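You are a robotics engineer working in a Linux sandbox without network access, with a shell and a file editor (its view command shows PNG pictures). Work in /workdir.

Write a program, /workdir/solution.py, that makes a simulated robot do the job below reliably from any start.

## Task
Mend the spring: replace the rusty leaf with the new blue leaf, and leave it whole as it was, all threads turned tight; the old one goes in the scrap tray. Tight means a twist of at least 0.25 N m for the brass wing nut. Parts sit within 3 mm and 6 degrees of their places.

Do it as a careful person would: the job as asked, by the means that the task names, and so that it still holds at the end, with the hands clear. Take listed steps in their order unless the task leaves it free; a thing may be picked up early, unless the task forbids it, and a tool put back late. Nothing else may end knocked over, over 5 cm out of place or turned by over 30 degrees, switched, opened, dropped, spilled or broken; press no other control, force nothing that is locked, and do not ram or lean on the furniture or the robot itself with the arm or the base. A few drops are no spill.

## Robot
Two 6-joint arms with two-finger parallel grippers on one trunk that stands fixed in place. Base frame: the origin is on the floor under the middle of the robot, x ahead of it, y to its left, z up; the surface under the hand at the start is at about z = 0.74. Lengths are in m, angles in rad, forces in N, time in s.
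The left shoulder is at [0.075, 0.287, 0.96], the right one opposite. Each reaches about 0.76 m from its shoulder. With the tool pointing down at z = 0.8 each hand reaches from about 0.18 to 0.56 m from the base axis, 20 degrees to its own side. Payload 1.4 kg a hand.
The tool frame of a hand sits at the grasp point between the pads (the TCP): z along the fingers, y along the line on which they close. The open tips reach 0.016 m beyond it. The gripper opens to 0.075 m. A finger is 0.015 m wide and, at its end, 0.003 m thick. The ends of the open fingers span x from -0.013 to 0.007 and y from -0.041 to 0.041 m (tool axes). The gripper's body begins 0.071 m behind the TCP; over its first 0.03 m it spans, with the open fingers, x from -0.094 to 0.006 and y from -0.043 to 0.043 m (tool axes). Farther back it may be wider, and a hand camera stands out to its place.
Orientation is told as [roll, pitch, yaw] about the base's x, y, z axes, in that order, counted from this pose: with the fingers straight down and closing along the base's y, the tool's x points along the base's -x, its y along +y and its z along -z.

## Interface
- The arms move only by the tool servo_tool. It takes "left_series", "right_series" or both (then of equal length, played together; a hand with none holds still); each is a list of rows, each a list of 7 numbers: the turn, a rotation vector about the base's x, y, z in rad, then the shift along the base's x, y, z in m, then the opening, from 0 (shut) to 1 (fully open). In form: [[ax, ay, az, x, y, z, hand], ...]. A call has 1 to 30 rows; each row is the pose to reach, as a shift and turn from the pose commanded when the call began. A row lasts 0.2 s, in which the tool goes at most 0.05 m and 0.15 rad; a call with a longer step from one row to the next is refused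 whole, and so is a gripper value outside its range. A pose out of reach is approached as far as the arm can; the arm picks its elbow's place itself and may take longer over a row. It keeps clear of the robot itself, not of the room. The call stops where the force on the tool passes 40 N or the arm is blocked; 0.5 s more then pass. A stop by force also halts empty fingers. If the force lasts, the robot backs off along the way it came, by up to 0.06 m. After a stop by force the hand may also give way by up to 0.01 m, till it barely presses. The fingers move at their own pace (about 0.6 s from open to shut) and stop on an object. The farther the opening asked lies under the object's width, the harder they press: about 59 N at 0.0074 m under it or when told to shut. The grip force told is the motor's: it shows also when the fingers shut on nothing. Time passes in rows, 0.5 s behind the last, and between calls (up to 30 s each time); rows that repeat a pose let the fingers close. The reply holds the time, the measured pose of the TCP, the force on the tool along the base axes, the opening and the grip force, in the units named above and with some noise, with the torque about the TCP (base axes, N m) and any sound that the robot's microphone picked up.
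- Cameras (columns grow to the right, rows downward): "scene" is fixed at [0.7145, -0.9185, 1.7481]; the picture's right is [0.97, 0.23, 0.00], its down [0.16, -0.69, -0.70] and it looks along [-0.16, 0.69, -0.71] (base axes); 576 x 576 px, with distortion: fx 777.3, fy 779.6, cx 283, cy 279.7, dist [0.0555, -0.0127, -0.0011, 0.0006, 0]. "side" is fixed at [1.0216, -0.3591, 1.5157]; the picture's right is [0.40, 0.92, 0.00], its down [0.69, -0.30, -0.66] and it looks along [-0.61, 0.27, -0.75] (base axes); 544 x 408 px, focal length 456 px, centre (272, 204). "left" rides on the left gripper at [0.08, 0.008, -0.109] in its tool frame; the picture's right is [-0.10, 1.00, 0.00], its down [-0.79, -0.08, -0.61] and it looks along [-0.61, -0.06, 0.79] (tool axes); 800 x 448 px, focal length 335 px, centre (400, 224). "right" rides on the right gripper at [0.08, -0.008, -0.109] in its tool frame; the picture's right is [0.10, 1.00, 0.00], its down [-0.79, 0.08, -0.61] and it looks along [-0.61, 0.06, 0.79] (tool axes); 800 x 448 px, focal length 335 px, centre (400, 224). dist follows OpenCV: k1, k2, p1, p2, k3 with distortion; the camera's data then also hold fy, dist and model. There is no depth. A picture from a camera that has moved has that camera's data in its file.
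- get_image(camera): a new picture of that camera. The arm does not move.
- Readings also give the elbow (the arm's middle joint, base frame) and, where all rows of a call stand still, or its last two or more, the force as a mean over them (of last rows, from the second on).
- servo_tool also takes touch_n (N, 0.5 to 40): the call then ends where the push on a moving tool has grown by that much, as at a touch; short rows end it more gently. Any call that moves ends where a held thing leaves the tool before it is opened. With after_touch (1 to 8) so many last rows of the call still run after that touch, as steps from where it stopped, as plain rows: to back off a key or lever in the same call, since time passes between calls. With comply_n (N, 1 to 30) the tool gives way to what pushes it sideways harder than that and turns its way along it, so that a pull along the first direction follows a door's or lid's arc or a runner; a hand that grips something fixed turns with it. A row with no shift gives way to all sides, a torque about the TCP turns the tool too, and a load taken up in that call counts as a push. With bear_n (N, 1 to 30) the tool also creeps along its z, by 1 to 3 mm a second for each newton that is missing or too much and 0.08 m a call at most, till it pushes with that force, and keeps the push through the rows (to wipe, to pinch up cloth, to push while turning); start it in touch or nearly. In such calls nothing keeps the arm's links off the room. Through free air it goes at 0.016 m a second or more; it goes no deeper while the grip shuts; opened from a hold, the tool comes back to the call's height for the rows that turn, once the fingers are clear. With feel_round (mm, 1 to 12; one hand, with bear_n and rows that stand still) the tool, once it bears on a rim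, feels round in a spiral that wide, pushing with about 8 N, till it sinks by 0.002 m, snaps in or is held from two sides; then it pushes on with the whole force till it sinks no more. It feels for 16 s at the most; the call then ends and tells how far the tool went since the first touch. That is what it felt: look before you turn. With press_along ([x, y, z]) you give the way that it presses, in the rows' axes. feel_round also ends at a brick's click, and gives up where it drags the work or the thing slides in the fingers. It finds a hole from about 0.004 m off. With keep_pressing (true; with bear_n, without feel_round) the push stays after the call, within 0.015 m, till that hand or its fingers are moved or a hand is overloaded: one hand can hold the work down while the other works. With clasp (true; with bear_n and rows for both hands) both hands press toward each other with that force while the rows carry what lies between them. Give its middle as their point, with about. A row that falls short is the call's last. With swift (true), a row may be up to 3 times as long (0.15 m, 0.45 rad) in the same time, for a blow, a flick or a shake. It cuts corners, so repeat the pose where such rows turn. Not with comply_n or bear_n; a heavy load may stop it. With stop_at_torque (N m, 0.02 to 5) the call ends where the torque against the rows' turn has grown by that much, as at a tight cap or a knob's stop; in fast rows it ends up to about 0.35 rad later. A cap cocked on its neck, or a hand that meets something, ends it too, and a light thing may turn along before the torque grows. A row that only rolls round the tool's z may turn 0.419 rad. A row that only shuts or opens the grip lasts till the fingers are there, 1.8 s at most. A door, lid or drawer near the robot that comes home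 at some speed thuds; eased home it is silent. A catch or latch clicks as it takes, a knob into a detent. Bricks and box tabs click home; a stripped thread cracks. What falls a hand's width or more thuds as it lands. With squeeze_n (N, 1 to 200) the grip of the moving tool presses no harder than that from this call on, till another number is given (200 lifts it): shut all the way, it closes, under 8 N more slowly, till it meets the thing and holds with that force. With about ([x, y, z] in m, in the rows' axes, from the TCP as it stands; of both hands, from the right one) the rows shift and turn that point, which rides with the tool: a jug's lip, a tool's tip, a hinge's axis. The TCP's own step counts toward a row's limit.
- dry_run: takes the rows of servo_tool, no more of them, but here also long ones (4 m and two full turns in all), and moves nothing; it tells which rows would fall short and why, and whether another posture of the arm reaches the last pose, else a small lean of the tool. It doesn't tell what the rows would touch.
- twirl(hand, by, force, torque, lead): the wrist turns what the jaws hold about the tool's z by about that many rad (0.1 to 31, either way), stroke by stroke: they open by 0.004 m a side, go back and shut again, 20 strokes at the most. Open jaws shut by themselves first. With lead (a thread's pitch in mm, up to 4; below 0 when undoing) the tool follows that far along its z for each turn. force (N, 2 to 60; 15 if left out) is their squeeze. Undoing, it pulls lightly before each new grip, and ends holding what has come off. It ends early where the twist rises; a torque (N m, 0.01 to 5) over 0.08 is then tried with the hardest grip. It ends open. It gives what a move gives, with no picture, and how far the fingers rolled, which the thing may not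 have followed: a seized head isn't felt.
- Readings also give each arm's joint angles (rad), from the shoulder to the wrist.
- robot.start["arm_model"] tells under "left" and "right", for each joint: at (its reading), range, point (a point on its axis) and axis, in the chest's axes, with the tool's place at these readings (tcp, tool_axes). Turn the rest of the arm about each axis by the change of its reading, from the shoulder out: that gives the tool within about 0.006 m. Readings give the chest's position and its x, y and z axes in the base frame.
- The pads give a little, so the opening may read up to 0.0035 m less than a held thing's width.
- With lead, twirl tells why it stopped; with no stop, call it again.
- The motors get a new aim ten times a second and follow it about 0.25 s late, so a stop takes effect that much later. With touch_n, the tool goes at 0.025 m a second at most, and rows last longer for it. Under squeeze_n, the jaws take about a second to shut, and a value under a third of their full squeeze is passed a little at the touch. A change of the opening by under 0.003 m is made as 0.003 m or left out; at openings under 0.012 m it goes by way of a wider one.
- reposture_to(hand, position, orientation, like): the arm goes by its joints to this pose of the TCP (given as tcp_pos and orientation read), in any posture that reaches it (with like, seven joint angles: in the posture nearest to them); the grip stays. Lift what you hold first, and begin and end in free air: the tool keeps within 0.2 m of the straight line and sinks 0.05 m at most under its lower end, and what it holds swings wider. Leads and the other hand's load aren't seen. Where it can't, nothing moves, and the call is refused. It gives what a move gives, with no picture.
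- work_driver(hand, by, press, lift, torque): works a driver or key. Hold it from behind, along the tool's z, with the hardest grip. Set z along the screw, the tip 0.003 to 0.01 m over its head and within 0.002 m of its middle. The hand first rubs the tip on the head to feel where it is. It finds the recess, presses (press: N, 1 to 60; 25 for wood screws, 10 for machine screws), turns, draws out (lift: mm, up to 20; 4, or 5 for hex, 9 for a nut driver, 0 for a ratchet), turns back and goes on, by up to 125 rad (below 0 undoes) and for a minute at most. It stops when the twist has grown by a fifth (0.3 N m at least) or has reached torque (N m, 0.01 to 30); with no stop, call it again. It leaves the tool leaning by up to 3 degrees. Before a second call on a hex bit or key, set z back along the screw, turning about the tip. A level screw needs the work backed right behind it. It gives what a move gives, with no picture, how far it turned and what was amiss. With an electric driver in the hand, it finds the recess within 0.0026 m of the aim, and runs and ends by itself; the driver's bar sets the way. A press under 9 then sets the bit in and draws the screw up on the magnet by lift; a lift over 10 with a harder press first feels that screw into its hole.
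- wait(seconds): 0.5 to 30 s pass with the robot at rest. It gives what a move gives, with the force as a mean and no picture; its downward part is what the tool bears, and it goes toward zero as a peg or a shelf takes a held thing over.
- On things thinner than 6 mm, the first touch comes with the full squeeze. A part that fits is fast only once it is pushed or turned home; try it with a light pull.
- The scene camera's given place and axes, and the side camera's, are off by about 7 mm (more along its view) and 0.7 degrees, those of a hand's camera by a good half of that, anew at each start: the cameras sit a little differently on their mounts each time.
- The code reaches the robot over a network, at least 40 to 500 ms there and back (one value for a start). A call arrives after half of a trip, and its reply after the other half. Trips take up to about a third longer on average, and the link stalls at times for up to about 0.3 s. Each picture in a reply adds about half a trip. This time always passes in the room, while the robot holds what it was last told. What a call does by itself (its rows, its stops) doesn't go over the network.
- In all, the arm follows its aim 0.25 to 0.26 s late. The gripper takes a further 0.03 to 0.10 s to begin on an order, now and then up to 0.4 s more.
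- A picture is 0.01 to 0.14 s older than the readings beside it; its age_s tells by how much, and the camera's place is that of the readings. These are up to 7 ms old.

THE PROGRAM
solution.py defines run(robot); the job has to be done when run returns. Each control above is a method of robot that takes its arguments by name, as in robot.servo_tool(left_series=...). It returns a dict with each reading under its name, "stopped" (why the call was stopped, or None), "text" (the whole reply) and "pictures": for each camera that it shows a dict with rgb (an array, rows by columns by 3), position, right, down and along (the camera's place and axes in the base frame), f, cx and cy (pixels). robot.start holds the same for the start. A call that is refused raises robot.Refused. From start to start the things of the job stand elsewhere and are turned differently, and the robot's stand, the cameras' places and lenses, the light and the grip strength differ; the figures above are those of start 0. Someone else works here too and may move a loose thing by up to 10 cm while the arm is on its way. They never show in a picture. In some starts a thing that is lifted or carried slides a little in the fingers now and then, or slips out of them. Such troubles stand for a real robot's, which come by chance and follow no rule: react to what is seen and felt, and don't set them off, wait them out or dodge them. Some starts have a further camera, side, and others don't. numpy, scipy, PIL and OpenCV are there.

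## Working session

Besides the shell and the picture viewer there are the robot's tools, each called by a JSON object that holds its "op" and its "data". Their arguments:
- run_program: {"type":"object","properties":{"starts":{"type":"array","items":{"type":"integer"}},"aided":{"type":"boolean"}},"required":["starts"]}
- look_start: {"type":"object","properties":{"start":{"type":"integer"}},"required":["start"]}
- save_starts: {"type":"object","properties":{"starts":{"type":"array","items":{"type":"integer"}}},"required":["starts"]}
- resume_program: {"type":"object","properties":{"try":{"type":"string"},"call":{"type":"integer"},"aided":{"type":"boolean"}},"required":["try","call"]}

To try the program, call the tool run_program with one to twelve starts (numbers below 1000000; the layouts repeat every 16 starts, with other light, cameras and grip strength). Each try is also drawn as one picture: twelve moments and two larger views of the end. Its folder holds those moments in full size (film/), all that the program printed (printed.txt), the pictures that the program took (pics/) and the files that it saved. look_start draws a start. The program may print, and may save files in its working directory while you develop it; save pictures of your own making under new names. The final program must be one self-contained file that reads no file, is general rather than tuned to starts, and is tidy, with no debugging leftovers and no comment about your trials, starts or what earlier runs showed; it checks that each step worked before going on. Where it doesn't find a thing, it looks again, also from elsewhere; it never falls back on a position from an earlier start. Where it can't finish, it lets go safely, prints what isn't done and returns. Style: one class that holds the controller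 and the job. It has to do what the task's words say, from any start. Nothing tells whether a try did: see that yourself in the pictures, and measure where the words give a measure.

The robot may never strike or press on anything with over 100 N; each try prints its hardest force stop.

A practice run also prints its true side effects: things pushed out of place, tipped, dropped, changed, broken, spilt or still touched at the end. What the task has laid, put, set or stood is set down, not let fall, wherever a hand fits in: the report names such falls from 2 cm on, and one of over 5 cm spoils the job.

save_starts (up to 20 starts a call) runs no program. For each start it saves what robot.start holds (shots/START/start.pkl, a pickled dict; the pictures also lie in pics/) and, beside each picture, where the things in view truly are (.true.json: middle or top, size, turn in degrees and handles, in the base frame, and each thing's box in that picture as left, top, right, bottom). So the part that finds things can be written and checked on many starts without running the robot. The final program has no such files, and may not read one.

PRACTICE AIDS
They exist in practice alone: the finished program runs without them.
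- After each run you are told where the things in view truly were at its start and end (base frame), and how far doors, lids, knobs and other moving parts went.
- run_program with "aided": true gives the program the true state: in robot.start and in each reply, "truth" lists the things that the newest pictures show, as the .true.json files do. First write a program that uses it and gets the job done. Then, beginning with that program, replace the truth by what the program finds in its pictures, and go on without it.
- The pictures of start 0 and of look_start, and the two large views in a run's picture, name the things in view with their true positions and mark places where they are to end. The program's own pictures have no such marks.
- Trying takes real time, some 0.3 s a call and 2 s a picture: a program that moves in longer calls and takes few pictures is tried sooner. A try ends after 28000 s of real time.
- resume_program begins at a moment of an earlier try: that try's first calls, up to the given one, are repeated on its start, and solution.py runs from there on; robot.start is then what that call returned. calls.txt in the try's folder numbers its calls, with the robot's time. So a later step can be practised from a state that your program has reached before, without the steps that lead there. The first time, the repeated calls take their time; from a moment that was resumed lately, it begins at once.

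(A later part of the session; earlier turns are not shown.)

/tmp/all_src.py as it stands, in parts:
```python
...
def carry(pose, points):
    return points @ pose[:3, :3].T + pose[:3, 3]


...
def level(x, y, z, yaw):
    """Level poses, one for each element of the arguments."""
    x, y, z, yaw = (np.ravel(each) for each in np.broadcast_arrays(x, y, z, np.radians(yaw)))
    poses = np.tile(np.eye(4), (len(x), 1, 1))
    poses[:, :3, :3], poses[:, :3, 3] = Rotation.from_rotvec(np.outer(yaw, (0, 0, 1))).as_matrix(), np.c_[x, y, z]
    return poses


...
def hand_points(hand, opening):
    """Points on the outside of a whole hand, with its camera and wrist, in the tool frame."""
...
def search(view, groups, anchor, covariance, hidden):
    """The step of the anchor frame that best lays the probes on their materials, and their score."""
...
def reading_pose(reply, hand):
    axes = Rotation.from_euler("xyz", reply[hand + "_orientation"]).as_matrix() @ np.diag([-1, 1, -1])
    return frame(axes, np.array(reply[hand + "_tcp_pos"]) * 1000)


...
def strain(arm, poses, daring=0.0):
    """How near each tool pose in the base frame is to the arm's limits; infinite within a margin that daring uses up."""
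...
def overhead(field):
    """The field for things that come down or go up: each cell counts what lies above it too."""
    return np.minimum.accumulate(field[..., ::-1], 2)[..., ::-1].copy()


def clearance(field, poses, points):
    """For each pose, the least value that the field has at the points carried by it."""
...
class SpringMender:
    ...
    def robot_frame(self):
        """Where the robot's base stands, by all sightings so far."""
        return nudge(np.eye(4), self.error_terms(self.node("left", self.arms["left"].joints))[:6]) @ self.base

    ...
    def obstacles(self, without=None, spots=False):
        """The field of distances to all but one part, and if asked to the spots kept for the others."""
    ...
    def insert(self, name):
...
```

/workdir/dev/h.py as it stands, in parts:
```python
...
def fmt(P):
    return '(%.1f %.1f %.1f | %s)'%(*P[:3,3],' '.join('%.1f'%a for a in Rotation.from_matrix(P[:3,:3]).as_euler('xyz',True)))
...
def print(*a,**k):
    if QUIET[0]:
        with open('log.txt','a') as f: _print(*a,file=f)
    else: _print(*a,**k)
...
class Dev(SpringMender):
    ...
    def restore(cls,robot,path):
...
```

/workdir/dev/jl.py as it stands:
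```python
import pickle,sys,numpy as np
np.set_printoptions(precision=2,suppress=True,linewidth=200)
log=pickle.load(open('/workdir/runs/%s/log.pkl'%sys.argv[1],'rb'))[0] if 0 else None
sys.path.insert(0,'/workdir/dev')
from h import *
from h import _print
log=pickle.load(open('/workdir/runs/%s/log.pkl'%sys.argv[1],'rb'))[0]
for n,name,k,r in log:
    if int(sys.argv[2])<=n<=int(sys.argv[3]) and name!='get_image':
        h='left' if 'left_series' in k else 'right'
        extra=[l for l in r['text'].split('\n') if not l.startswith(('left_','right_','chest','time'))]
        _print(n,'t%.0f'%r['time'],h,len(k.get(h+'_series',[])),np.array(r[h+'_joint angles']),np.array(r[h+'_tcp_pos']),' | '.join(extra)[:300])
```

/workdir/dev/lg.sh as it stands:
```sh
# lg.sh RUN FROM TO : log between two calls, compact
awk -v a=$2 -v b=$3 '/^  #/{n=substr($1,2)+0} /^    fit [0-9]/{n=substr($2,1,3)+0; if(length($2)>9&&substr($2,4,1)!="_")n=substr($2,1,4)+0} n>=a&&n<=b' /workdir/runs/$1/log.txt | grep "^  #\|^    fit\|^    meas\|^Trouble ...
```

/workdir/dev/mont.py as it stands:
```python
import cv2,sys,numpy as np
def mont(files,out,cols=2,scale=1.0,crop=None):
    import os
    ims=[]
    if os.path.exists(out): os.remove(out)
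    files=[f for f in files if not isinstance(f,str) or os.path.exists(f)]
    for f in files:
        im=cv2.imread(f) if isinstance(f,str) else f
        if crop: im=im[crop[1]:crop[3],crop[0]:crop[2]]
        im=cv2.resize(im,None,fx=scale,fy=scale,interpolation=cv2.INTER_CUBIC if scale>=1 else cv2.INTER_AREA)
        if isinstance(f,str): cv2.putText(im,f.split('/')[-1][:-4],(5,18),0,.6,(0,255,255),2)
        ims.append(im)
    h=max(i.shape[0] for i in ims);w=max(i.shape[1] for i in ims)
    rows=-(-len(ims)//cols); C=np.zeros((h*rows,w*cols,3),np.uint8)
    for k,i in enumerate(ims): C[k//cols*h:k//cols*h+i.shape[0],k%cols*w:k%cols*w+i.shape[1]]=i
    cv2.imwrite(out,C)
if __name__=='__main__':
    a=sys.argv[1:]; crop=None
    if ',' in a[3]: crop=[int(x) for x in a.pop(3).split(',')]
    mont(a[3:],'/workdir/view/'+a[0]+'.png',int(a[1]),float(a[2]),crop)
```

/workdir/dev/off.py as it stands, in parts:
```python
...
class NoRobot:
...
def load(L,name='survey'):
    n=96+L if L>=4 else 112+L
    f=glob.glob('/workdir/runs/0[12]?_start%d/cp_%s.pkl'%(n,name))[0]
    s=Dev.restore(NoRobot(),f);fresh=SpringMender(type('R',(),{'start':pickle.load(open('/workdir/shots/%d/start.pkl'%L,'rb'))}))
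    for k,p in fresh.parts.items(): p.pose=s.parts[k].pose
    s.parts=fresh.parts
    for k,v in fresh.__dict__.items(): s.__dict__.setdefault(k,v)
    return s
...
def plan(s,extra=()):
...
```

```bash
cd /workdir; sh dev/lg.sh 044_start410 427 535 150 | grep -v "^fit" | grep -v "^#.*off" | head -70
```

```text
meas short leaf 0.91 (-0.1 -0.4 93.5 | 0.3 0.7 -0.4) 
=== step 9 screw the nut tight
meas nut 0.75 (-180.5 98.2 -0.0 | -0.1 0.0 74.9) 
meas nut 0.72 (-181.8 98.3 0.0 | 0.0 0.1 74.3) 
#433 open left 0 -> 19.8 f 54
meas nut 0.82 (-168.9 98.4 23.3 | 0.4 1.2 89.7) in hand (5.3 -0.2 19.6 | -179.7 -16.5 -179.6)
#441 open left 62 -> 61.8 f 0
meas nut 0.78 (-168.2 94.0 -0.2 | 0.1 -0.2 90.2) 
meas nut 0.76 (-168.3 93.9 -0.1 | -0.0 -0.1 90.4) 
meas nut 0.73 (-168.6 94.2 -0.1 | 0.1 -0.0 90.6) 
#449 open left 0 -> 19.8 f 54
meas nut 0.86 (-183.0 96.0 25.3 | 0.4 1.0 74.5) in hand (3.7 0.1 20.7 | -179.4 -15.9 -179.6)
#458 open left 62 -> 61.8 f 0
meas nut 0.72 (-182.2 96.6 0.1 | -0.1 0.1 75.5) 
meas nut 0.73 (-182.2 96.3 -0.0 | -0.0 -0.1 75.7) 
meas nut 0.77 (-182.6 96.8 -0.1 | -0.0 0.1 75.3) 
#466 open left 0 -> 19.8 f 54
meas nut 0.74 (-181.6 97.6 26.6 | -0.1 0.5 75.1) in hand (2.5 -0.2 18.7 | -179.8 -15.6 -179.9)
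#476 open left 62 -> 61.4 f 0
meas nut 0.66 (-184.5 94.4 -0.0 | -0.0 0.0 75.2) 
meas nut 0.73 (-183.7 94.0 -0.1 | -0.0 0.0 75.5) 
meas nut 0.76 (-184.8 94.4 -0.0 | 0.0 0.0 75.3) 
#484 open left 0 -> 19.8 f 54
meas nut 0.86 (-182.0 96.2 25.7 | -0.2 0.8 74.5) in hand (2.8 -0.3 19.4 | 179.9 -16.0 -179.5)
#493 open left 62 -> 62.1 f 0
meas nut 0.78 (-182.6 94.6 0.1 | 0.1 0.1 75.3) 
meas nut 0.78 (-181.3 94.2 -0.1 | 0.0 -0.2 75.7) 
meas nut 0.76 (-182.6 94.4 0.1 | 0.0 -0.1 75.4) 
#501 open left 0 -> 19.8 f 54
meas nut 0.79 (-180.3 95.9 24.2 | -0.1 -0.3 29.1) in hand (3.4 -0.3 19.8 | 179.5 -14.7 -179.4)
#510 open left 62 -> 61.8 f 0
meas nut 0.78 (-183.3 95.9 -0.1 | -0.1 0.0 30.3) 
meas nut 0.81 (-182.7 96.0 -0.2 | -0.1 0.1 30.4) 
meas nut 0.80 (-183.1 95.4 -0.3 | 0.0 0.1 30.1) 
#518 open left 0 -> 19.8 f 54
meas nut 0.80 (-181.1 97.4 26.5 | 0.1 0.7 74.4) in hand (4.3 0.1 21.2 | -179.8 -16.2 -179.4)
#527 open left 62 -> 62.2 f 0
meas nut 0.81 (-180.4 96.9 0.1 | -0.0 -0.0 75.1) 
Trouble: the nut can't be brought to its place
=== step 9 screw the nut tight
meas nut 0.77 (-179.0 96.5 -0.1 | -0.0 -0.2 75.3) 
meas nut 0.76 (-180.4 96.7 0.0 | 0.1 -0.0 75.0) 
```

```bash
cd /workdir; sh dev/lg.sh 044_start410 28 37 150; python3 dev/jl.py 044_start410 34 38; python3 - <<'P'
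import sys; sys.path.insert(0,'dev')
from off import *
n,d=pickle.load(open('runs/044_start410/cp_9.pkl','rb'))
s=Dev.restore(NoRobot(),'runs/044_start410/cp_9.pkl')
print(s.strokes.hand,s.strokes.low,s.strokes.high, s.arms['right'].limits)
cv2.imwrite('view/a.png',plan(s))
L=pickle.load(open('runs/044_start410/log.pkl','rb'))[0]
for e in L:
    if e[0] in (36,37): print(e[3]['text'][:600])
P
```

```text
#28 r -> (-194 -105 40) off [1.9 -0.8 7.6] F [ 1 -2 2] w 45.0 SHORT
#29 r -> (-194 -105 40) off [1.9 -0.9 7.6] F [ 0 -1 1] w 45.0 SHORT
#30 r -> (-194 -105 40) off [1.9 -1.0 7.5] F [ 0 -1 1] w 45.0 SHORT
#31 r -> (-194 -105 40) off [1.9 -1.0 7.5] F [ 0 -1 2] w 45.0 SHORT
#32 r -> (-194 -105 40) off [1.9 -1.0 7.4] F [ 1 -1 2] w 45.0 SHORT
#33 r -> (-194 -105 40) off [1.8 -1.0 7.4] F [ 0 -1 0] w 45.0 SHORT
#34 r -> (-194 -105 40) off [1.8 -1.0 7.3] F [ 1 -1 1] w 45.0 SHORT
#35 r -> (-194 -105 40) off [1.9 -1.1 7.3] F [ 0 -0 1] w 45.0 SHORT
#36 r -> (-194 -105 40) off [1.9 -1.2 7.3] F [ 1 -1 2] w 45.0 SHORT
#37 r -> (-194 -105 20) off [1.8 -1.3 27.3] F [ 1 -2 1] w 45.0 SHORT
34 t73 right 4 [ 1.14  0.84  0.    1.36  0.83  1.32 -1.38] [0.25 0.12 0.79] right hand out of reach, approached as far as the arm can: row 2 (row 2: the arm would meet the robot's body; short by 0.006 m and 0.0 rad) | right joints allow a turn about the tool's z of: [3.491, 0.0]
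35 t74 right 4 [ 1.14  0.84  0.    1.36  0.83  1.32 -1.38] [0.25 0.12 0.79] right hand out of reach, approached as far as the arm can: row 2 (row 2: the arm would meet the robot's body; short by 0.005 m and 0.0 rad) | right joints allow a turn about the tool's z of: [3.491, 0.0]
36 t75 right 4 [ 1.14  0.84  0.    1.36  0.83  1.32 -1.38] [0.25 0.12 0.79] right hand out of reach, approached as far as the arm can: row 2 (row 2: the arm would meet the robot's body; short by 0.005 m and 0.0 rad) | right joints allow a turn about the tool's z of: [3.491, 0.0]
37 t76 right 5 [ 1.14  0.84  0.    1.36  0.83  1.32 -1.38] [0.25 0.12 0.79] right hand out of reach, approached as far as the arm can: row 1 (row 1: the arm would meet the robot's body; short by 0.007 m and 0.0 rad) | right joints allow a turn about the tool's z of: [3.491, 0.0]
38 t77 right 5 [ 1.14  0.84  0.    1.36  0.83  1.32 -1.38] [0.25 0.12 0.79] right hand out of reach, approached as far as the arm can: row 1 (row 1: the arm would meet the robot's body; short by 0.006 m and 0.0 rad) | right joints allow a turn about the tool's z of: [3.491, 0.0]
left -75 105 [[-2.58 -1.54  0.42 -1.54  0.03 -2.06]
 [ 3.02  2.06  3.05  1.54  3.11  2.06]]
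time: 74.9
left_tcp_pos: [0.2615, 0.3621, 1.0033]
left_orientation: [-0.054, -0.011, 0.03]
left_force: [0.4, -0.2, -0.2]
left_moment: [-0.04, 0.03, 0.03]
left_grip_width: 0.075
left_grasp_force: 0.0
left_joint angles: [-0.288, -0.065, 0.0, 1.796, 1.415, 1.517, -0.26]
left_elbow: [0.0631, 0.301, 1.2229]
right_tcp_pos: [0.2547, 0.1248, 0.7934]
right_orientation: [-0.059, -0.262, 2.543]
right_force: [0.0, -1.0, 1.7]
right_moment: [-0.06, 0.01, 0.03]
right_grip_width: 0.045
right_grasp_force: 0.1
right_joint angles: [1.143, 0.841, 0.0, 1.365, 0.827, 1.325, -1.377]
right_elbow: [0.15, -0.103, 1.136
time: 75.8
left_tcp_pos: [0.2615, 0.3621, 1.0033]
left_orientation: [-0.054, -0.011, 0.03]
left_force: [0.1, 0.0, -0.3]
left_moment: [0.0, -0.01, -0.01]
left_grip_width: 0.075
left_grasp_force: 0.1
left_joint angles: [-0.288, -0.065, 0.0, 1.796, 1.415, 1.517, -0.26]
left_elbow: [0.0631, 0.301, 1.2229]
right_tcp_pos: [0.2546, 0.1248, 0.7934]
right_orientation: [-0.059, -0.262, 2.543]
right_force: [-0.8, -1.7, 0.6]
right_moment: [-0.06, -0.01, 0.02]
right_grip_width: 0.045
right_grasp_force: 0.1
right_joint angles: [1.143, 0.841, 0.0, 1.365, 0.827, 1.325, -1.377]
right_elbow: [0.15, -0.103, 1.13
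```

```bash
cd /workdir; cat > /tmp/body.py <<'P'
import sys; sys.path.insert(0,'dev')
from off import *
import re
from collections import Counter
def dist(p,shape):
    d=p@shape.normals.T-shape.offsets
    per=np.maximum.reduceat(d,shape.first,1)
    return per.min(1)
kinds=Counter();mins=[]
for f in sorted(glob.glob('runs/0[2-4]*/log.pkl')):
    try: L=pickle.load(open(f,'rb'))[0]
    except Exception as e: continue
    last=None;best=(99,)
    for n,name,k,r in L:
        if name!='servo_tool': continue
        h='left' if 'left_series' in k else 'right'
        P=reading_pose(r,h);pts=hand_points(h,r[h+'_grip_width']*1000);d=dist(carry(P,pts),TRUNK)
        m=re.search(r'out of reach.*?\(row \d+: ([^;)]*)',r['text'])
        if m: kinds[m[1]]+=1
        if m and 'body' in m[1]:
            key=tuple((P[:3,3]/10).round())
            if key!=last: print(f[5:17],n,h,P[:3,3].round(),np.round(r[h+'_orientation'],2),'%.1f'%d.min(),pts[d.argmin()],carry(P,pts)[d.argmin()].round())
            last=key
        else: best=min(best,(round(d.min(),1),n,h,pts[d.argmin()].tolist()))
    mins.append((best,f[5:17]))
print(kinds)
for m in sorted(mins)[:10]: print(m)
P
python3 /tmp/body.py
```

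```text
033_start218 18 right [256. 128. 793.] [-0.07 -0.27  2.55] 16.4 [-75.  49. -62.] [179. 116. 869.]
044_start410 16 right [256. 125. 794.] [-0.06 -0.26  2.54] 15.1 [-75.  50. -62.] [178. 113. 871.]
044_start410 24 right [255. 125. 794.] [-0.06 -0.26  2.54] 14.8 [-75.  50. -62.] [178. 113. 870.]
044_start410 25 right [255. 125. 794.] [-0.06 -0.26  2.54] 14.6 [-75.  50. -62.] [178. 113. 870.]
044_start410 29 right [255. 125. 794.] [-0.06 -0.26  2.54] 14.5 [-75.  50. -62.] [177. 113. 870.]
044_start410 30 right [255. 125. 794.] [-0.06 -0.26  2.54] 14.4 [-75.  50. -62.] [177. 113. 870.]
044_start410 51 right [253. 128. 796.] [-0.07 -0.27  2.55] 12.6 [-75.  50. -62.] [176. 115. 872.]
044_start410 59 right [253. 128. 795.] [-0.07 -0.27  2.55] 12.7 [-75.  50. -62.] [176. 114. 871.]
044_start410 90 right [254. 125. 778.] [-0.06 -0.26  2.54] 6.9 [-94.  43. -70.] [167. 127. 867.]
Counter({"the arm would meet the robot's body": 63, "the arm can't take that pose from this posture": 6, 'joint 4 at its end (1 is at the shoulder': 3})
((np.float64(2.7), 216, 'left', [6.0, -53.0, -62.0]), '040_start307')
((np.float64(4.5), 91, 'right', [-94.0, 43.0, -70.0]), '044_start410')
((np.float64(5.4), 32, 'left', [102.0, 22.0, -100.0]), '032_start209')
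((np.float64(6.1), 27, 'right', [-94.0, 43.0, -70.0]), '033_start218')
((np.float64(6.5), 19, 'right', [-94.0, 43.0, -70.0]), '040_start314')
((np.float64(7.6), 32, 'left', [102.0, 22.0, -100.0]), '040_start311')
((np.float64(8.0), 200, 'left', [102.0, -6.0, -135.0]), '033_start220')
((np.float64(8.3), 34, 'left', [102.0, 22.0, -112.0]), '021_start4/l')
((np.float64(10.1), 48, 'left', [102.0, -6.0, -100.0]), '040_start309')
((np.float64(10.4), 34, 'left', [102.0, 22.0, -100.0]), '040_start308')
```

View /workdir/view/a.png

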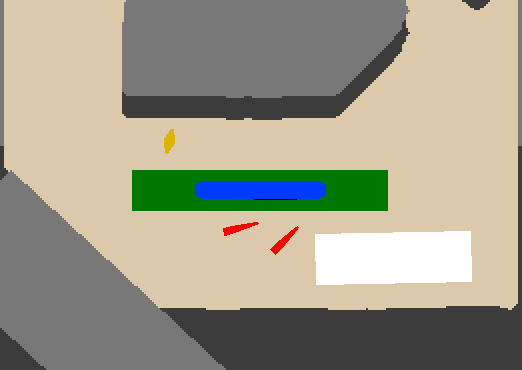

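```bash
cd /workdir; cat > /tmp/t.py <<'P'
import sys; sys.path.insert(0,'dev')
from off import *
for cp in ('2','4','9','r635','r740'):
    try: s=Dev.restore(NoRobot(),'runs/044_start410/cp_%s.pkl'%cp)
    except Exception as e: print(e);continue
    arm=s.arms['left'];robot=inv(s.robot_frame());nut=s.parts['nut']
    field=overhead(s.obstacles('nut'))
    print(cp,fmt(s.robot_frame()),s.daring, s.strokes.hand, s.strokes.low)
    for yaw in (105,95,85,-75):
      for z in (92,106,136,141):
        T=(level(0,0,z,yaw)@s.strokes.grip)
        P=robot@T
        wrist = P[:, :3, :3] @ (-44, 0, -166) + P[:, :3, 3] - (*arm.points[0, :2], arm.points[1, 2])
        print('   ',yaw,z,strain(arm,P,0),strain(arm,P,1),clearance(field,T,hand_points('left',62)).round(1),end='')
      print()
P
python3 /tmp/t.py;  sh dev/lg.sh 044_start410 735 790 150 | grep -v "^fit" | head -50
```

```text
2 (-283.3 -366.6 -740.7 | -0.5 -0.8 47.0) 1 left -75
    105 92 [2.36] [2.36] [3.9]    105 106 [2.58] [2.58] [17.2]    105 136 [inf] [inf] [24.]    105 141 [inf] [inf] [24.]
    95 92 [2.17] [2.17] [3.9]    95 106 [2.38] [2.38] [17.3]    95 136 [2.94] [2.94] [24.]    95 141 [inf] [3.05] [24.]
    85 92 [2.] [2.] [3.9]    85 106 [2.2] [2.2] [17.3]    85 136 [2.74] [2.74] [24.]    85 141 [2.85] [2.85] [24.]
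    -75 92 [2.34] [2.34] [3.9]    -75 106 [2.55] [2.55] [17.2]    -75 136 [inf] [3.12] [24.]    -75 141 [inf] [inf] [24.]
4 (-283.0 -368.2 -739.8 | -0.5 -0.7 47.0) 0 left -75
    105 92 [2.38] [2.38] [3.9]    105 106 [2.59] [2.59] [17.2]    105 136 [inf] [inf] [24.]    105 141 [inf] [inf] [24.]
    95 92 [2.19] [2.19] [3.9]    95 106 [2.4] [2.4] [17.3]    95 136 [inf] [2.95] [24.]    95 141 [inf] [3.06] [24.]
    85 92 [2.01] [2.01] [3.9]    85 106 [2.22] [2.22] [17.3]    85 136 [2.75] [2.75] [24.]    85 141 [2.86] [2.86] [24.]
    -75 92 [2.35] [2.35] [3.9]    -75 106 [2.57] [2.57] [17.2]    -75 136 [inf] [3.14] [24.]    -75 141 [inf] [inf] [24.]
9 (-287.5 -364.9 -737.6 | -0.3 -0.7 47.1) 0 left -75
    105 92 [2.4] [2.4] [2.]    105 106 [2.61] [2.61] [15.7]    105 136 [inf] [3.17] [24.]    105 141 [inf] [inf] [24.]
    95 92 [2.21] [2.21] [2.]    95 106 [2.41] [2.41] [15.6]    95 136 [inf] [2.96] [24.]    95 141 [inf] [3.06] [24.]
    85 92 [2.03] [2.03] [2.]    85 106 [2.23] [2.23] [15.6]    85 136 [2.76] [2.76] [24.]    85 141 [2.86] [2.86] [24.]
    -75 92 [2.37] [2.37] [2.]    -75 106 [2.59] [2.59] [15.6]    -75 136 [inf] [3.14] [24.]    -75 141 [inf] [inf] [24.]
[Errno 2] No such file or directory: 'runs/044_start410/cp_r635.pkl'
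[Errno 2] No such file or directory: 'runs/044_start410/cp_r740.pkl'
#735 l -> (-184 95 24) off [-1.2 -0.2 -0.2] F [ 1 -0 2] w 19.8 
#736 l -> (-185 95 19) off [0.1 -0.4 1.8] F [-3 -2 3] w 19.8 
#737 open left 62 -> 61.8 f 0
#738 l -> (-182 96 55) off [0.3 -0.2 -0.6] F [ 3 2 -3] w 61.8 
meas nut 0.83 (-181.4 95.6 -0.1 | 0.1 -0.1 15.3) 
Trouble: the nut can't be brought to its place
#741 l -> (-183 96 89) off [0.1 -0.4 0.8] F [ 1 -0 -3] w 61.8 
=== step 9 screw the nut tight
#742 l -> (-183 95 91) off [1.4 1.7 2.3] F [-3 -1 0] w 61.8 
meas nut 0.81 (-181.1 95.9 -0.0 | -0.1 0.0 15.1) 
#744 l -> (-183 95 45) off [-0.3 0.5 0.9] F [-2 1 1] w 61.8 
meas nut 0.83 (-181.7 95.7 -0.1 | 0.1 -0.1 15.3) 
#746 l -> (-183 95 21) off [1.0 -0.2 0.2] F [-0 0 2] w 61.8 
#747 open left 0 -> 19.8 f 54
#748 l -> (-182 95 56) off [-0.5 -1.3 -2.1] F [ 1 0 -3] w 19.8 
#749 l -> (-182 95 46) off [-2.2 -0.5 -0.3] F [-1 -0 2] w 19.8 
meas nut 0.83 (-183.8 94.8 24.8 | 0.9 1.1 105.1) in hand (4.7 -0.0 20.3 | -179.4 -16.1 -180.0)
#751 l -> (-182 95 40) off [-0.2 -0.0 -0.6] F [-0 1 1] w 19.8 
#752 l -> (-182 95 33) off [0.2 0.2 0.2] F [-1 -1 2] w 19.8 
#753 l -> (-182 95 27) off [-0.1 -0.4 0.4] F [0 0 1] w 19.8 
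#754 l -> (-182 95 24) off [-0.8 -0.3 -0.2] F [0 0 1] w 19.8 
#755 l -> (-182 95 19) off [-0.9 -0.6 3.4] F [-4 -1 4] w 19.8 
#756 open left 62 -> 61.6 f 0
#757 l -> (-181 95 54) off [0.0 1.1 0.9] F [ 0 -0 -2] w 61.6 
meas nut 0.79 (-182.9 96.2 0.0 | 0.0 -0.3 105.3) 
#759 l -> (-182 95 91) off [0.0 0.2 1.3] F [-2 -1 0] w 61.6 
meas nut 0.82 (-182.2 95.9 -0.1 | 0.1 -0.1 105.1) 
#761 l -> (-182 94 45) off [0.7 0.3 1.1] F [-0 0 1] w 61.6 
meas nut 0.79 (-182.8 96.0 0.0 | -0.0 -0.3 105.2) 
#763 l -> (-182 94 21) off [0.3 0.5 0.3] F [-2 0 2] w 61.6 
#764 open left 0 -> 19.8 f 54
#765 l -> (-183 94 55) off [-0.1 0.5 -1.3] F [ 0 -0 0] w 0.0 stopped in row 9 (left hand): the held thing left the tool; the commanded pose is now the
Trouble: stopped in row 9 (left hand): the held thing left the tool; the commanded pose is now the measured one
#767 open left 62 -> 61.8 f 0
#768 l -> (-183 94 89) off [0.9 -0.0 1.4] F [-2 -1 -2] w 61.8 
=== step 9 screw the nut tight
#769 l -> (-183 96 190) off [1.0 -0.6 0.7] F [-1 -3 -1] w 61.8 
meas nut 0.00 (0.0 0.0 92.0 | 0.0 0.0 105.3) 
meas nut 0.00 (0.0 0.0 92.0 | 0.0 0.0 105.3) 
meas nut 0.00 (0.0 0.0 92.0 | 0.0 0.0 105.3) 
meas nut 0.78 (-189.6 92.9 -0.1 | 0.1 -0.1 -73.8) 
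meas nut 0.00 (-196.5 91.0 15.4 | 123.0 -0.0 108.0) 
meas nut 0.00 (-196.5 91.0 15.4 | 123.0 -0.0 108.0) 
meas nut 0.00 (-196.5 91.0 15.4 | 123.0 0.0 108.0) 
meas nut 0.00 (-196.5 91.0 15.4 | 123.0 0.0 108.0) 
meas nut 0.31 (-199.4 91.9 10.3 | 90.0 -20.0 110.9) 
meas nut 0.00 (-201.0 91.0 10.3 | 90.0 -20.0 104.0) 
meas nut 0.00 (-201.0 91.0 10.3 | 90.0 -20.0 104.0) 
meas nut 0.00 (-201.0 91.0 10.3 | 90.0 -20.0 104.0) 
meas nut 0.00 (-201.0 91.0 10.3 | 90.0 20.0 104.0) 
```

```bash
cd /workdir; sh dev/lg.sh 044_start414 238 300 150 | head -90
```

```text
fit 238_right stand n 255 s0.77 a0.51 [-2.7 3.2 -2.4 | -0.12 -0.68 -2.16]
fit 238_right rusty leaf n 264 s0.96 a0.88 [2.5 3.0 1.0 | 0.06 -0.56 1.01]
meas rusty leaf 0.84 (252.2 -139.4 22.4 | 0.1 -0.6 -174.4) 
=== step 7 put on the blue leaf
#239 r -> (196 -441 265) off [2.2 1.4 0.9] F [1 1 0] w 52.8 
#240 l -> (-177 -78 95) off [2.7 0.4 -2.8] F [ 0 -0 2] w 52.8 
fit 241 stand n 481 s0.85 a0.79 [-1.1 -1.6 2.2 | -0.30 0.45 -0.11]
fit 241 blue leaf n 243 s0.96 a0.77 [3.9 -0.1 -0.2 | 0.05 0.63 0.14]
meas blue leaf 0.74 (-171.4 -80.0 17.2 | 0.1 0.6 -20.1) 
#242 l -> (-174 -79 49) off [-0.2 0.5 -3.1] F [1 2 3] w 52.8 
fit 243 stand n 608 s0.85 a0.76 [-0.5 -0.9 0.5 | -0.06 0.31 0.01]
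fit 243 blue leaf n 282 s0.95 a0.79 [3.3 -0.0 -0.3 | -0.04 0.13 0.04]
meas blue leaf 0.75 (-168.3 -81.2 17.1 | -0.0 0.1 -20.0) 
#244 l -> (-171 -80 25) off [-0.8 0.7 -1.5] F [-0 0 2] w 52.8 
#245 l -> (-171 -80 25) off [-0.0 -0.1 -1.6] F [ 2 2 -1] w 52.8 
#246 l -> (-171 -80 25) off [0.2 -1.4 -1.0] F [ 0 1 -2] w 52.8 
#247 l -> (-171 -80 25) off [0.2 -1.2 -1.0] F [-1 0 -4] w 52.8 
#248 l -> (-171 -80 25) off [-0.4 0.6 0.3] F [ 1 -1 -2] w 52.8 
#249 open left 0 -> 34.8 f 50
#250 l -> (-172 -80 61) off [0.4 0.4 -0.2] F [ -0 -1 -10] w 34.8 
#251 l -> (-3 -55 137) off [0.3 1.3 2.3] F [ 0 1 -4] w 34.8 
fit 252 stand n 262 s0.83 a0.74 [0.3 -1.4 0.9 | -0.77 -0.13 0.05]
fit 252 blue leaf n 273 s0.97 a0.70 [-0.0 0.0 -0.3 | 1.29 0.58 0.04]
meas blue leaf 0.68 (-0.4 -52.3 130.4 | 1.6 0.4 0.1) in hand (-0.5 0.0 9.1 | -178.7 -18.6 179.9)
#253 l -> (-3 0 127) off [-1.5 -2.5 1.7] F [-4 -2 -5] w 34.8 
#254 l -> (-3 0 127) off [1.1 0.2 -0.1] F [-4 -2 -7] w 34.8 
fit 255 stand n 0 s0.00 a0.00 [0.0 0.0 0.0 | 0.00 0.00 0.00]
fit 255 blue leaf n 273 s0.97 a0.82 [-0.2 -0.1 -0.6 | 1.23 0.40 0.10]
meas blue leaf 0.79 (0.9 0.2 118.3 | -0.2 -0.3 -0.1) in hand (-0.3 -0.1 9.4 | -178.7 -18.5 179.9)
#256 l -> (-3 0 123) off [0.9 -0.8 1.0] F [ 1 0 -4] w 34.8 
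#257 l -> (-3 0 123) off [0.0 -0.1 0.4] F [-0 0 -4] w 34.8 
#258 l -> (-3 0 122) off [-0.1 -0.3 1.4] F [-2 -1 -4] w 34.8 
#259 l -> (-3 0 122) off [0.4 -0.1 0.6] F [ 1 1 -3] w 34.8 
#260 l -> (-3 1 121) off [0.1 -0.0 1.4] F [-3 -2 -4] w 34.8 
#261 l -> (-3 -0 121) off [0.2 -0.5 1.5] F [ 1 0 -2] w 34.8 
#262 l -> (-4 0 121) off [0.3 0.3 1.4] F [ 1 1 -2] w 34.8 
#263 l -> (-3 1 121) off [-0.6 -0.3 1.6] F [-3 -1 -5] w 34.8 
#264 l -> (-3 -0 121) off [1.5 -0.0 1.6] F [-5 -1 -3] w 34.8 
#265 l -> (-4 1 121) off [1.4 0.2 2.1] F [ 3 0 -3] w 34.8 
#266 l -> (-2 -0 121) off [0.0 -0.2 1.9] F [-3 0 -3] w 34.8 
#267 l -> (-2 -0 123) off [-0.2 -0.3 0.2] F [-4 -0 -6] w 34.8 
fit 268 stand n 0 s0.78 a0.00 [0.6 -1.0 -0.6 | 0.33 -0.41 0.31]
fit 268 blue leaf n 275 s0.97 a0.80 [-0.1 -0.1 -0.7 | 0.78 0.34 0.09]
meas blue leaf 0.78 (1.1 -0.9 113.8 | -0.4 -0.3 -0.2) in hand (-0.3 -0.1 9.4 | -179.2 -18.4 179.9)
#269 l -> (-3 0 128) off [-2.0 -0.9 -3.3] F [ 1 1 -7] w 34.8 
#270 l -> (-3 0 128) off [-0.3 -0.4 1.7] F [ 2 1 -7] w 34.8 
fit 271 stand n 0 s0.00 a0.00 [0.0 0.0 0.0 | 0.00 0.00 0.00]
fit 271 blue leaf n 274 s0.97 a0.81 [0.3 -0.0 -0.1 | 0.31 0.05 -0.01]
meas blue leaf 0.78 (-0.0 -0.3 120.6 | 0.3 0.1 -0.1) in hand (-0.4 -0.1 9.4 | -178.9 -18.5 179.9)
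#272 l -> (-3 0 125) off [-0.4 0.1 1.5] F [ 1 1 -4] w 34.8 
#273 l -> (-3 0 123) off [0.1 -0.6 1.4] F [-5 -1 -5] w 34.8 
#274 l -> (-3 0 123) off [-0.2 0.2 -0.5] F [-4 -1 -5] w 34.8 
#275 l -> (-3 0 121) off [0.1 -0.2 1.8] F [-2 -1 -5] w 34.8 
#276 l -> (-3 0 121) off [1.1 0.5 1.7] F [ 3 1 -3] w 34.8 
#277 l -> (-3 1 121) off [0.9 -0.3 1.4] F [ 2 -0 -2] w 34.8 
#278 l -> (-3 -0 121) off [0.6 0.6 1.4] F [ 2 1 -2] w 34.8 
#279 l -> (-4 0 121) off [1.2 0.4 1.4] F [-0 -0 -2] w 34.8 
#280 l -> (-3 1 121) off [0.1 0.4 1.6] F [-4 -2 -4] w 34.8 
#281 l -> (-4 -0 121) off [1.3 -0.2 1.6] F [-0 1 -2] w 34.8 
#282 l -> (-4 1 121) off [1.1 -0.2 1.6] F [-1 -1 -2] w 34.8 
#283 l -> (-3 1 123) off [0.0 0.4 0.2] F [-3 -1 -5] w 34.8 
fit 284 stand n 18 s0.77 a0.56 [-0.6 0.9 0.9 | 0.13 -0.06 0.03]
fit 284 blue leaf n 274 s0.97 a0.78 [-0.1 -0.1 -0.3 | 0.11 -0.10 0.03]
meas blue leaf 0.76 (0.4 1.3 113.9 | -0.3 -0.5 0.1) in hand (0.0 -0.1 9.5 | -179.1 -18.3 179.9)
#285 l -> (-3 0 128) off [-1.8 -0.8 -2.2] F [-0 1 -7] w 34.8 
#286 l -> (-3 0 128) off [0.4 -0.3 1.1] F [-1 0 -7] w 34.8 
fit 287 stand n 0 s0.00 a0.00 [0.0 0.0 0.0 | 0.00 0.00 0.00]
fit 287 blue leaf n 273 s0.97 a0.79 [0.1 -0.0 -0.0 | 0.15 0.02 -0.00]
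meas blue leaf 0.76 (0.3 -0.1 120.1 | 0.2 0.0 -0.1) in hand (0.1 -0.1 9.4 | -178.9 -18.3 179.9)
#288 l -> (-3 0 125) off [0.2 0.0 1.5] F [ 0 0 -5] w 34.8 
#289 l -> (-3 0 123) off [0.9 -0.4 2.8] F [-1 -0 -4] w 34.8 
#290 l -> (-3 0 123) off [-0.2 0.8 0.1] F [ 1 0 -5] w 34.8 
#291 l -> (-3 0 122) off [-0.2 0.2 1.2] F [-4 -2 -5] w 34.8 
#292 l -> (-3 0 122) off [0.1 -0.4 1.0] F [-2 -1 -5] w 34.8 
#293 l -> (-3 1 121) off [-0.2 0.3 1.4] F [-0 1 -3] w 34.8 
#294 l -> (-3 -0 121) off [-0.2 -0.4 1.4] F [-3 -1 -2] w 34.8 
#295 l -> (-3 0 121) off [0.3 0.1 1.5] F [-1 -1 -1] w 34.8 
#296 l -> (-2 1 121) off [2.2 0.3 1.6] F [-5 -1 -4] w 34.8 
#297 l -> (-3 -0 121) off [2.9 0.7 1.9] F [ 1 1 -5] w 34.8 
#298 l -> (-3 1 121) off [2.7 0.8 1.7] F [ 3 1 -3] w 34.8 
#299 l -> (-2 -0 121) off [1.5 0.3 1.7] F [ 1 -0 -3] w 34.8 
#300 l -> (-0 0 123) off [0.2 -0.1 0.2] F [-0 1 -3] w 34.8 
```

```bash
cd /workdir; sh dev/lg.sh 044_start414 300 600 130 | grep "^meas\|^Trouble\|open\|stand" | cut -c1-110 | head -80; python3 dev/mont.py a 3 0.4 runs/044_start414/ov_241_left.jpg runs/044_start414/ov_243_left.jpg runs/044_start414/ov_252_left.jpg runs/044_start414/ov_255_left.jpg runs/044_start414/ov_268_left.jpg runs/044_start414/ov_284_left.jpg
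```

```text
fit 301 stand n 18 s0.86 a0.89 [0.6 -0.3 0.8 | 0.08 0.00 -0.24]
meas blue leaf 0.74 (2.7 -0.1 114.0 | -0.2 -0.7 0.1) in hand (0.3 -0.1 9.4 | -179.2 -18.2 179.9)
fit 304 stand n 19 s0.87 a0.63 [0.4 -0.6 1.8 | 0.13 -0.14 -0.23]
meas blue leaf 0.76 (-0.2 -0.0 119.4 | -0.0 0.1 -0.0) in hand (0.2 -0.1 9.4 | -179.2 -18.3 179.9)
fit 316 stand n 20 s0.86 a0.95 [-0.1 0.4 1.2 | 0.09 0.01 0.06]
meas blue leaf 0.76 (2.4 1.4 114.1 | 0.1 -0.3 -0.1) in hand (-0.1 -0.1 9.4 | -179.2 -18.3 179.9)
fit 318 stand n 0 s0.00 a0.00 [0.0 0.0 0.0 | 0.00 0.00 0.00]
meas blue leaf 0.76 (0.6 0.2 117.1 | -0.2 0.1 0.1) in hand (-0.3 -0.1 9.5 | -179.3 -18.3 179.9)
fit 331 stand n 0 s0.00 a0.00 [0.0 0.0 0.0 | 0.00 0.00 0.00]
meas blue leaf 0.80 (0.2 -0.3 114.4 | -0.0 0.0 -0.2) in hand (-0.7 -0.1 9.4 | -179.3 -18.4 179.9)
fit 333 stand n 16 s0.85 a0.00 [2.6 0.4 0.6 | 0.32 -0.05 0.00]
meas blue leaf 0.80 (-0.1 0.3 118.4 | -0.0 0.2 0.1) in hand (-1.5 -0.1 9.9 | -179.3 -18.5 179.9)
fit 345 stand n 19 s0.79 a0.00 [2.4 1.2 0.6 | 0.00 0.34 -0.01]
meas blue leaf 0.78 (3.4 0.8 114.2 | 0.3 -1.0 0.1) in hand (-1.5 -0.1 9.9 | -179.1 -18.5 179.9)
fit 350 stand n 0 s0.00 a0.00 [0.0 0.0 0.0 | 0.00 0.00 0.00]
meas blue leaf 0.81 (1.0 -0.1 118.1 | 0.1 0.0 0.2) in hand (-2.5 -0.1 10.1 | -179.0 -18.7 179.9)
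fit 364 stand n 18 s0.79 a0.83 [-0.0 -0.4 1.1 | -0.04 -0.06 -0.07]
meas blue leaf 0.81 (1.3 0.4 114.7 | 0.1 -0.2 -0.3) in hand (-2.9 -0.1 10.0 | -178.9 -18.7 179.9)
fit 366 stand n 0 s0.00 a0.00 [0.0 0.0 0.0 | 0.00 0.00 0.00]
meas blue leaf 0.82 (-0.8 -0.4 117.7 | -0.2 0.2 0.0) in hand (-3.6 -0.2 11.0 | -179.0 -18.8 179.9)
fit 378 stand n 20 s0.83 a0.95 [0.7 0.8 0.9 | 0.14 0.01 0.23]
meas blue leaf 0.82 (0.7 1.4 113.9 | -0.1 -0.4 0.1) in hand (-3.6 -0.2 11.0 | -179.1 -18.7 179.9)
Trouble: the blue leaf doesn't go in
#389 open left 53 -> 52.8 f 0
fit 391 stand n 671 s0.84 a0.74 [-0.1 -1.4 0.3 | 0.04 -0.36 0.02]
meas blue leaf 0.76 (-103.0 -140.8 17.5 | -0.0 0.4 -30.1) 
fit 394 stand n 769 s0.85 a0.70 [-0.0 0.0 -1.0 | -0.04 -0.04 -0.07]
meas blue leaf 0.72 (-105.1 -140.1 17.1 | -0.0 0.9 -30.1) 
fit 396 stand n 638 s0.83 a0.73 [-0.3 -0.6 -0.2 | 0.09 0.05 0.02]
meas blue leaf 0.85 (-106.4 -139.0 17.4 | -0.1 0.4 -30.1) 
#398 open left 0 -> 34.8 f 50
fit 401 stand n 272 s0.85 a0.74 [-0.1 2.1 0.8 | -0.43 -0.27 0.24]
meas blue leaf 0.76 (-0.0 -56.1 133.8 | -0.0 0.1 -0.2) in hand (0.1 -0.1 8.1 | 180.0 -18.3 180.0)
fit 403 stand n 0 s0.00 a0.00 [0.0 0.0 0.0 | 0.00 0.00 0.00]
meas blue leaf 0.79 (1.1 0.2 120.7 | -0.3 -0.1 0.0) in hand (0.2 -0.0 8.1 | 179.8 -18.2 180.0)
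fit 417 stand n 20 s0.84 a1.00 [0.2 -1.5 1.3 | 0.02 0.24 -0.30]
meas blue leaf 0.79 (0.8 -0.3 114.4 | 0.3 -0.2 -0.3) in hand (0.2 -0.0 8.1 | 179.9 -18.2 180.0)
fit 420 stand n 0 s0.00 a0.00 [0.0 0.0 0.0 | 0.00 0.00 0.00]
meas blue leaf 0.80 (0.2 0.1 120.0 | -0.2 0.1 -0.0) in hand (-0.3 -0.0 8.6 | 179.6 -18.2 180.0)
fit 433 stand n 21 s0.88 a1.00 [0.1 -0.6 1.3 | 0.02 0.32 -0.15]
meas blue leaf 0.80 (1.1 0.4 114.1 | 0.1 -0.3 -0.0) in hand (-0.4 -0.0 8.6 | 179.7 -18.2 180.0)
fit 436 stand n 0 s0.00 a0.00 [0.0 0.0 0.0 | 0.00 0.00 0.00]
meas blue leaf 0.78 (-0.4 0.1 119.8 | 0.0 0.1 -0.0) in hand (-0.4 -0.0 8.7 | 179.6 -18.2 180.0)
fit 450 stand n 24 s0.88 a0.96 [0.0 -1.3 1.6 | 0.06 0.20 -0.21]
meas blue leaf 0.76 (1.5 -0.4 115.0 | 0.1 -0.3 -0.1) in hand (-0.4 -0.0 8.7 | 179.7 -18.2 180.0)
fit 452 stand n 18 s0.84 a0.78 [0.2 -0.2 1.4 | 0.27 0.07 0.11]
meas blue leaf 0.80 (-0.2 0.2 118.1 | -0.2 0.7 -0.0) in hand (-2.1 -0.0 9.4 | 179.6 -18.5 180.0)
fit 464 stand n 21 s0.89 a0.81 [0.0 0.1 1.2 | -0.02 0.13 0.01]
meas blue leaf 0.80 (4.3 1.6 114.1 | 0.3 -0.7 0.0) in hand (-2.1 -0.0 9.5 | 179.7 -18.4 180.0)
fit 466 stand n 19 s0.87 a0.00 [2.6 0.6 0.8 | 0.08 0.12 0.13]
meas blue leaf 0.81 (1.1 0.4 118.2 | -0.2 -0.2 -0.1) in hand (-2.5 -0.0 9.5 | 179.7 -18.5 -180.0)
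fit 478 stand n 23 s0.86 a0.87 [-0.0 -0.4 1.3 | 0.00 0.19 -0.04]
meas blue leaf 0.78 (-0.0 0.2 114.0 | -0.1 -0.3 -0.0) in hand (-2.4 -0.1 9.5 | 179.6 -18.5 -180.0)
fit 480 stand n 16 s0.85 a0.75 [0.8 -0.6 1.2 | 0.09 0.11 -0.18]
meas blue leaf 0.77 (-0.5 -0.4 117.8 | -0.2 0.2 -0.1) in hand (-2.4 -0.0 9.6 | 179.6 -18.5 -180.0)
fit 493 stand n 0 s0.00 a0.00 [0.0 0.0 0.0 | 0.00 0.00 0.00]
meas blue leaf 0.77 (0.7 -1.5 114.2 | -0.1 -0.2 -0.0) in hand (-2.5 -0.0 9.5 | 179.5 -18.5 -180.0)
fit 495 stand n 18 s0.83 a0.61 [1.9 1.1 0.8 | 0.30 0.10 0.03]
meas blue leaf 0.80 (-0.2 0.4 116.8 | -0.2 0.2 -0.0) in hand (-2.8 -0.1 9.8 | 179.5 -18.5 -180.0)
fit 507 stand n 24 s0.88 a0.96 [0.6 0.3 1.3 | 0.11 0.29 -0.13]
meas blue leaf 0.80 (0.9 1.4 114.0 | -0.1 -0.2 -0.1) in hand (-3.1 -0.0 9.8 | 179.6 -18.6 -180.0)
fit 509 stand n 0 s0.00 a0.00 [0.0 0.0 0.0 | 0.00 0.00 0.00]
meas blue leaf 0.78 (-0.0 0.0 119.6 | -0.0 -0.1 0.2) in hand (-3.4 -0.0 9.9 | 179.5 -18.6 -180.0)
fit 523 stand n 18 s0.84 a1.00 [0.1 0.2 1.3 | -0.05 0.15 0.09]
meas blue leaf 0.80 (2.1 1.6 114.2 | 0.3 -0.8 0.4) in hand (-3.3 -0.0 10.0 | 179.7 -18.6 -180.0)
Trouble: the blue leaf doesn't go in
#533 open left 53 -> 52.8 f 0
fit 535 stand n 650 s0.83 a0.72 [0.4 0.5 0.3 | 0.01 -0.25 0.23]
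meas blue leaf 0.78 (-131.0 -142.6 17.1 | -0.0 0.9 -30.3) 
fit 538 stand n 811 s0.83 a0.68 [0.7 -0.8 -1.1 | -0.03 -0.01 -0.13]
meas blue leaf 0.77 (-133.1 -142.1 16.9 | -0.0 0.6 -30.0) 
fit 540 stand n 649 s0.82 a0.77 [-0.1 -0.3 -0.1 | -0.08 -0.01 -0.01]
meas blue leaf 0.80 (-132.8 -141.8 17.2 | -0.0 0.5 -30.2) 
#545 open left 0 -> 34.8 f 50
fit 548 stand n 276 s0.84 a0.76 [-0.5 1.0 0.9 | -0.35 -0.13 0.18]
meas blue leaf 0.75 (0.5 -57.5 134.5 | -0.2 0.3 -0.1) in hand (0.2 -0.1 9.1 | 179.8 -18.6 -180.0)
fit 551 stand n 0 s0.00 a0.00 [0.0 0.0 0.0 | 0.00 0.00 0.00]
meas blue leaf 0.80 (1.8 0.5 119.8 | 0.0 -0.5 0.0) in hand (0.2 -0.0 9.2 | 179.8 -18.5 -180.0)
fit 564 stand n 0 s0.00 a0.00 [0.0 0.0 0.0 | 0.00 0.00 0.00]
meas blue leaf 0.77 (0.9 -1.3 113.9 | -0.1 -0.0 -0.0) in hand (0.4 -0.0 9.2 | 179.8 -18.5 -180.0)
```

View /workdir/view/a.png

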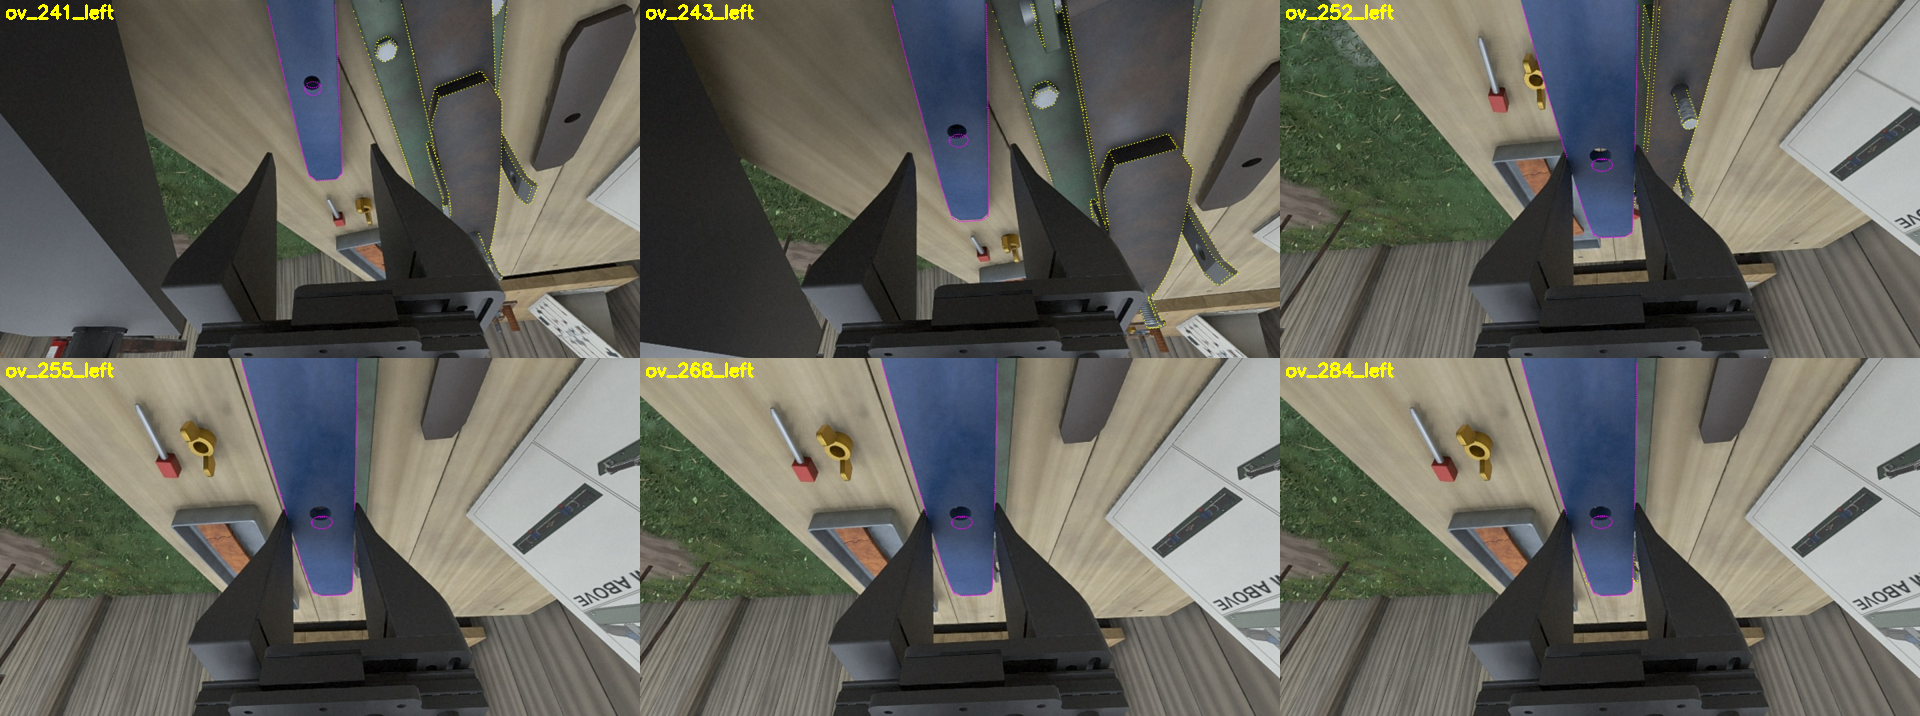

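```bash
cd /workdir; python3 dev/mont.py a 4 1.2 650,150,1000,650 runs/044_start414/ov_243_left.jpg runs/044_start414/ov_255_left.jpg runs/044_start414/ov_403_left.jpg runs/044_start414/ov_551_left.jpg;  sh dev/lg.sh 044_start414 565 640 130 | grep "^meas\|^Trouble\|open\|===" | cut -c1-110 | head -20
```

```text
meas blue leaf 0.75 (-0.2 0.4 118.7 | -0.5 0.1 0.2) in hand (1.1 0.0 9.2 | 179.4 -18.4 180.0)
meas blue leaf 0.76 (1.0 -0.2 113.9 | 0.1 -0.2 -0.1) in hand (0.9 0.0 9.3 | 179.5 -18.4 180.0)
meas blue leaf 0.77 (-0.4 0.4 119.9 | -0.3 0.1 0.0) in hand (1.2 0.0 9.2 | 179.4 -18.3 180.0)
meas blue leaf 0.78 (1.5 -0.9 114.2 | 0.2 -0.3 -0.2) in hand (1.0 0.0 9.0 | 179.7 -18.4 -180.0)
meas blue leaf 0.79 (0.1 0.7 117.8 | -0.1 0.3 -0.0) in hand (0.9 -0.0 9.1 | 179.5 -18.4 -180.0)
meas blue leaf 0.80 (3.4 0.4 107.6 | 0.1 -0.7 -0.3) in hand (0.8 -0.0 9.3 | 179.6 -18.3 -180.0)
#622 open left 53 -> 52.8 f 0
meas blue leaf 0.92 (-0.4 0.5 83.9 | -0.2 -0.2 0.1) 
=== step 8 put on the short leaf
meas short leaf 0.78 (-44.5 96.1 11.0 | -0.0 0.0 0.4) 
meas short leaf 0.87 (-44.8 96.5 11.1 | -0.0 0.1 0.1) 
#631 open left 0 -> 34.8 f 50
meas short leaf 0.82 (-2.7 -53.8 127.4 | 1.0 0.3 0.4) in hand (1.7 0.0 9.1 | -179.4 -18.2 179.9)
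meas short leaf 0.87 (1.0 -0.6 119.7 | -0.7 -0.2 -0.2) in hand (1.7 0.0 9.2 | -179.7 -18.2 180.0)
```

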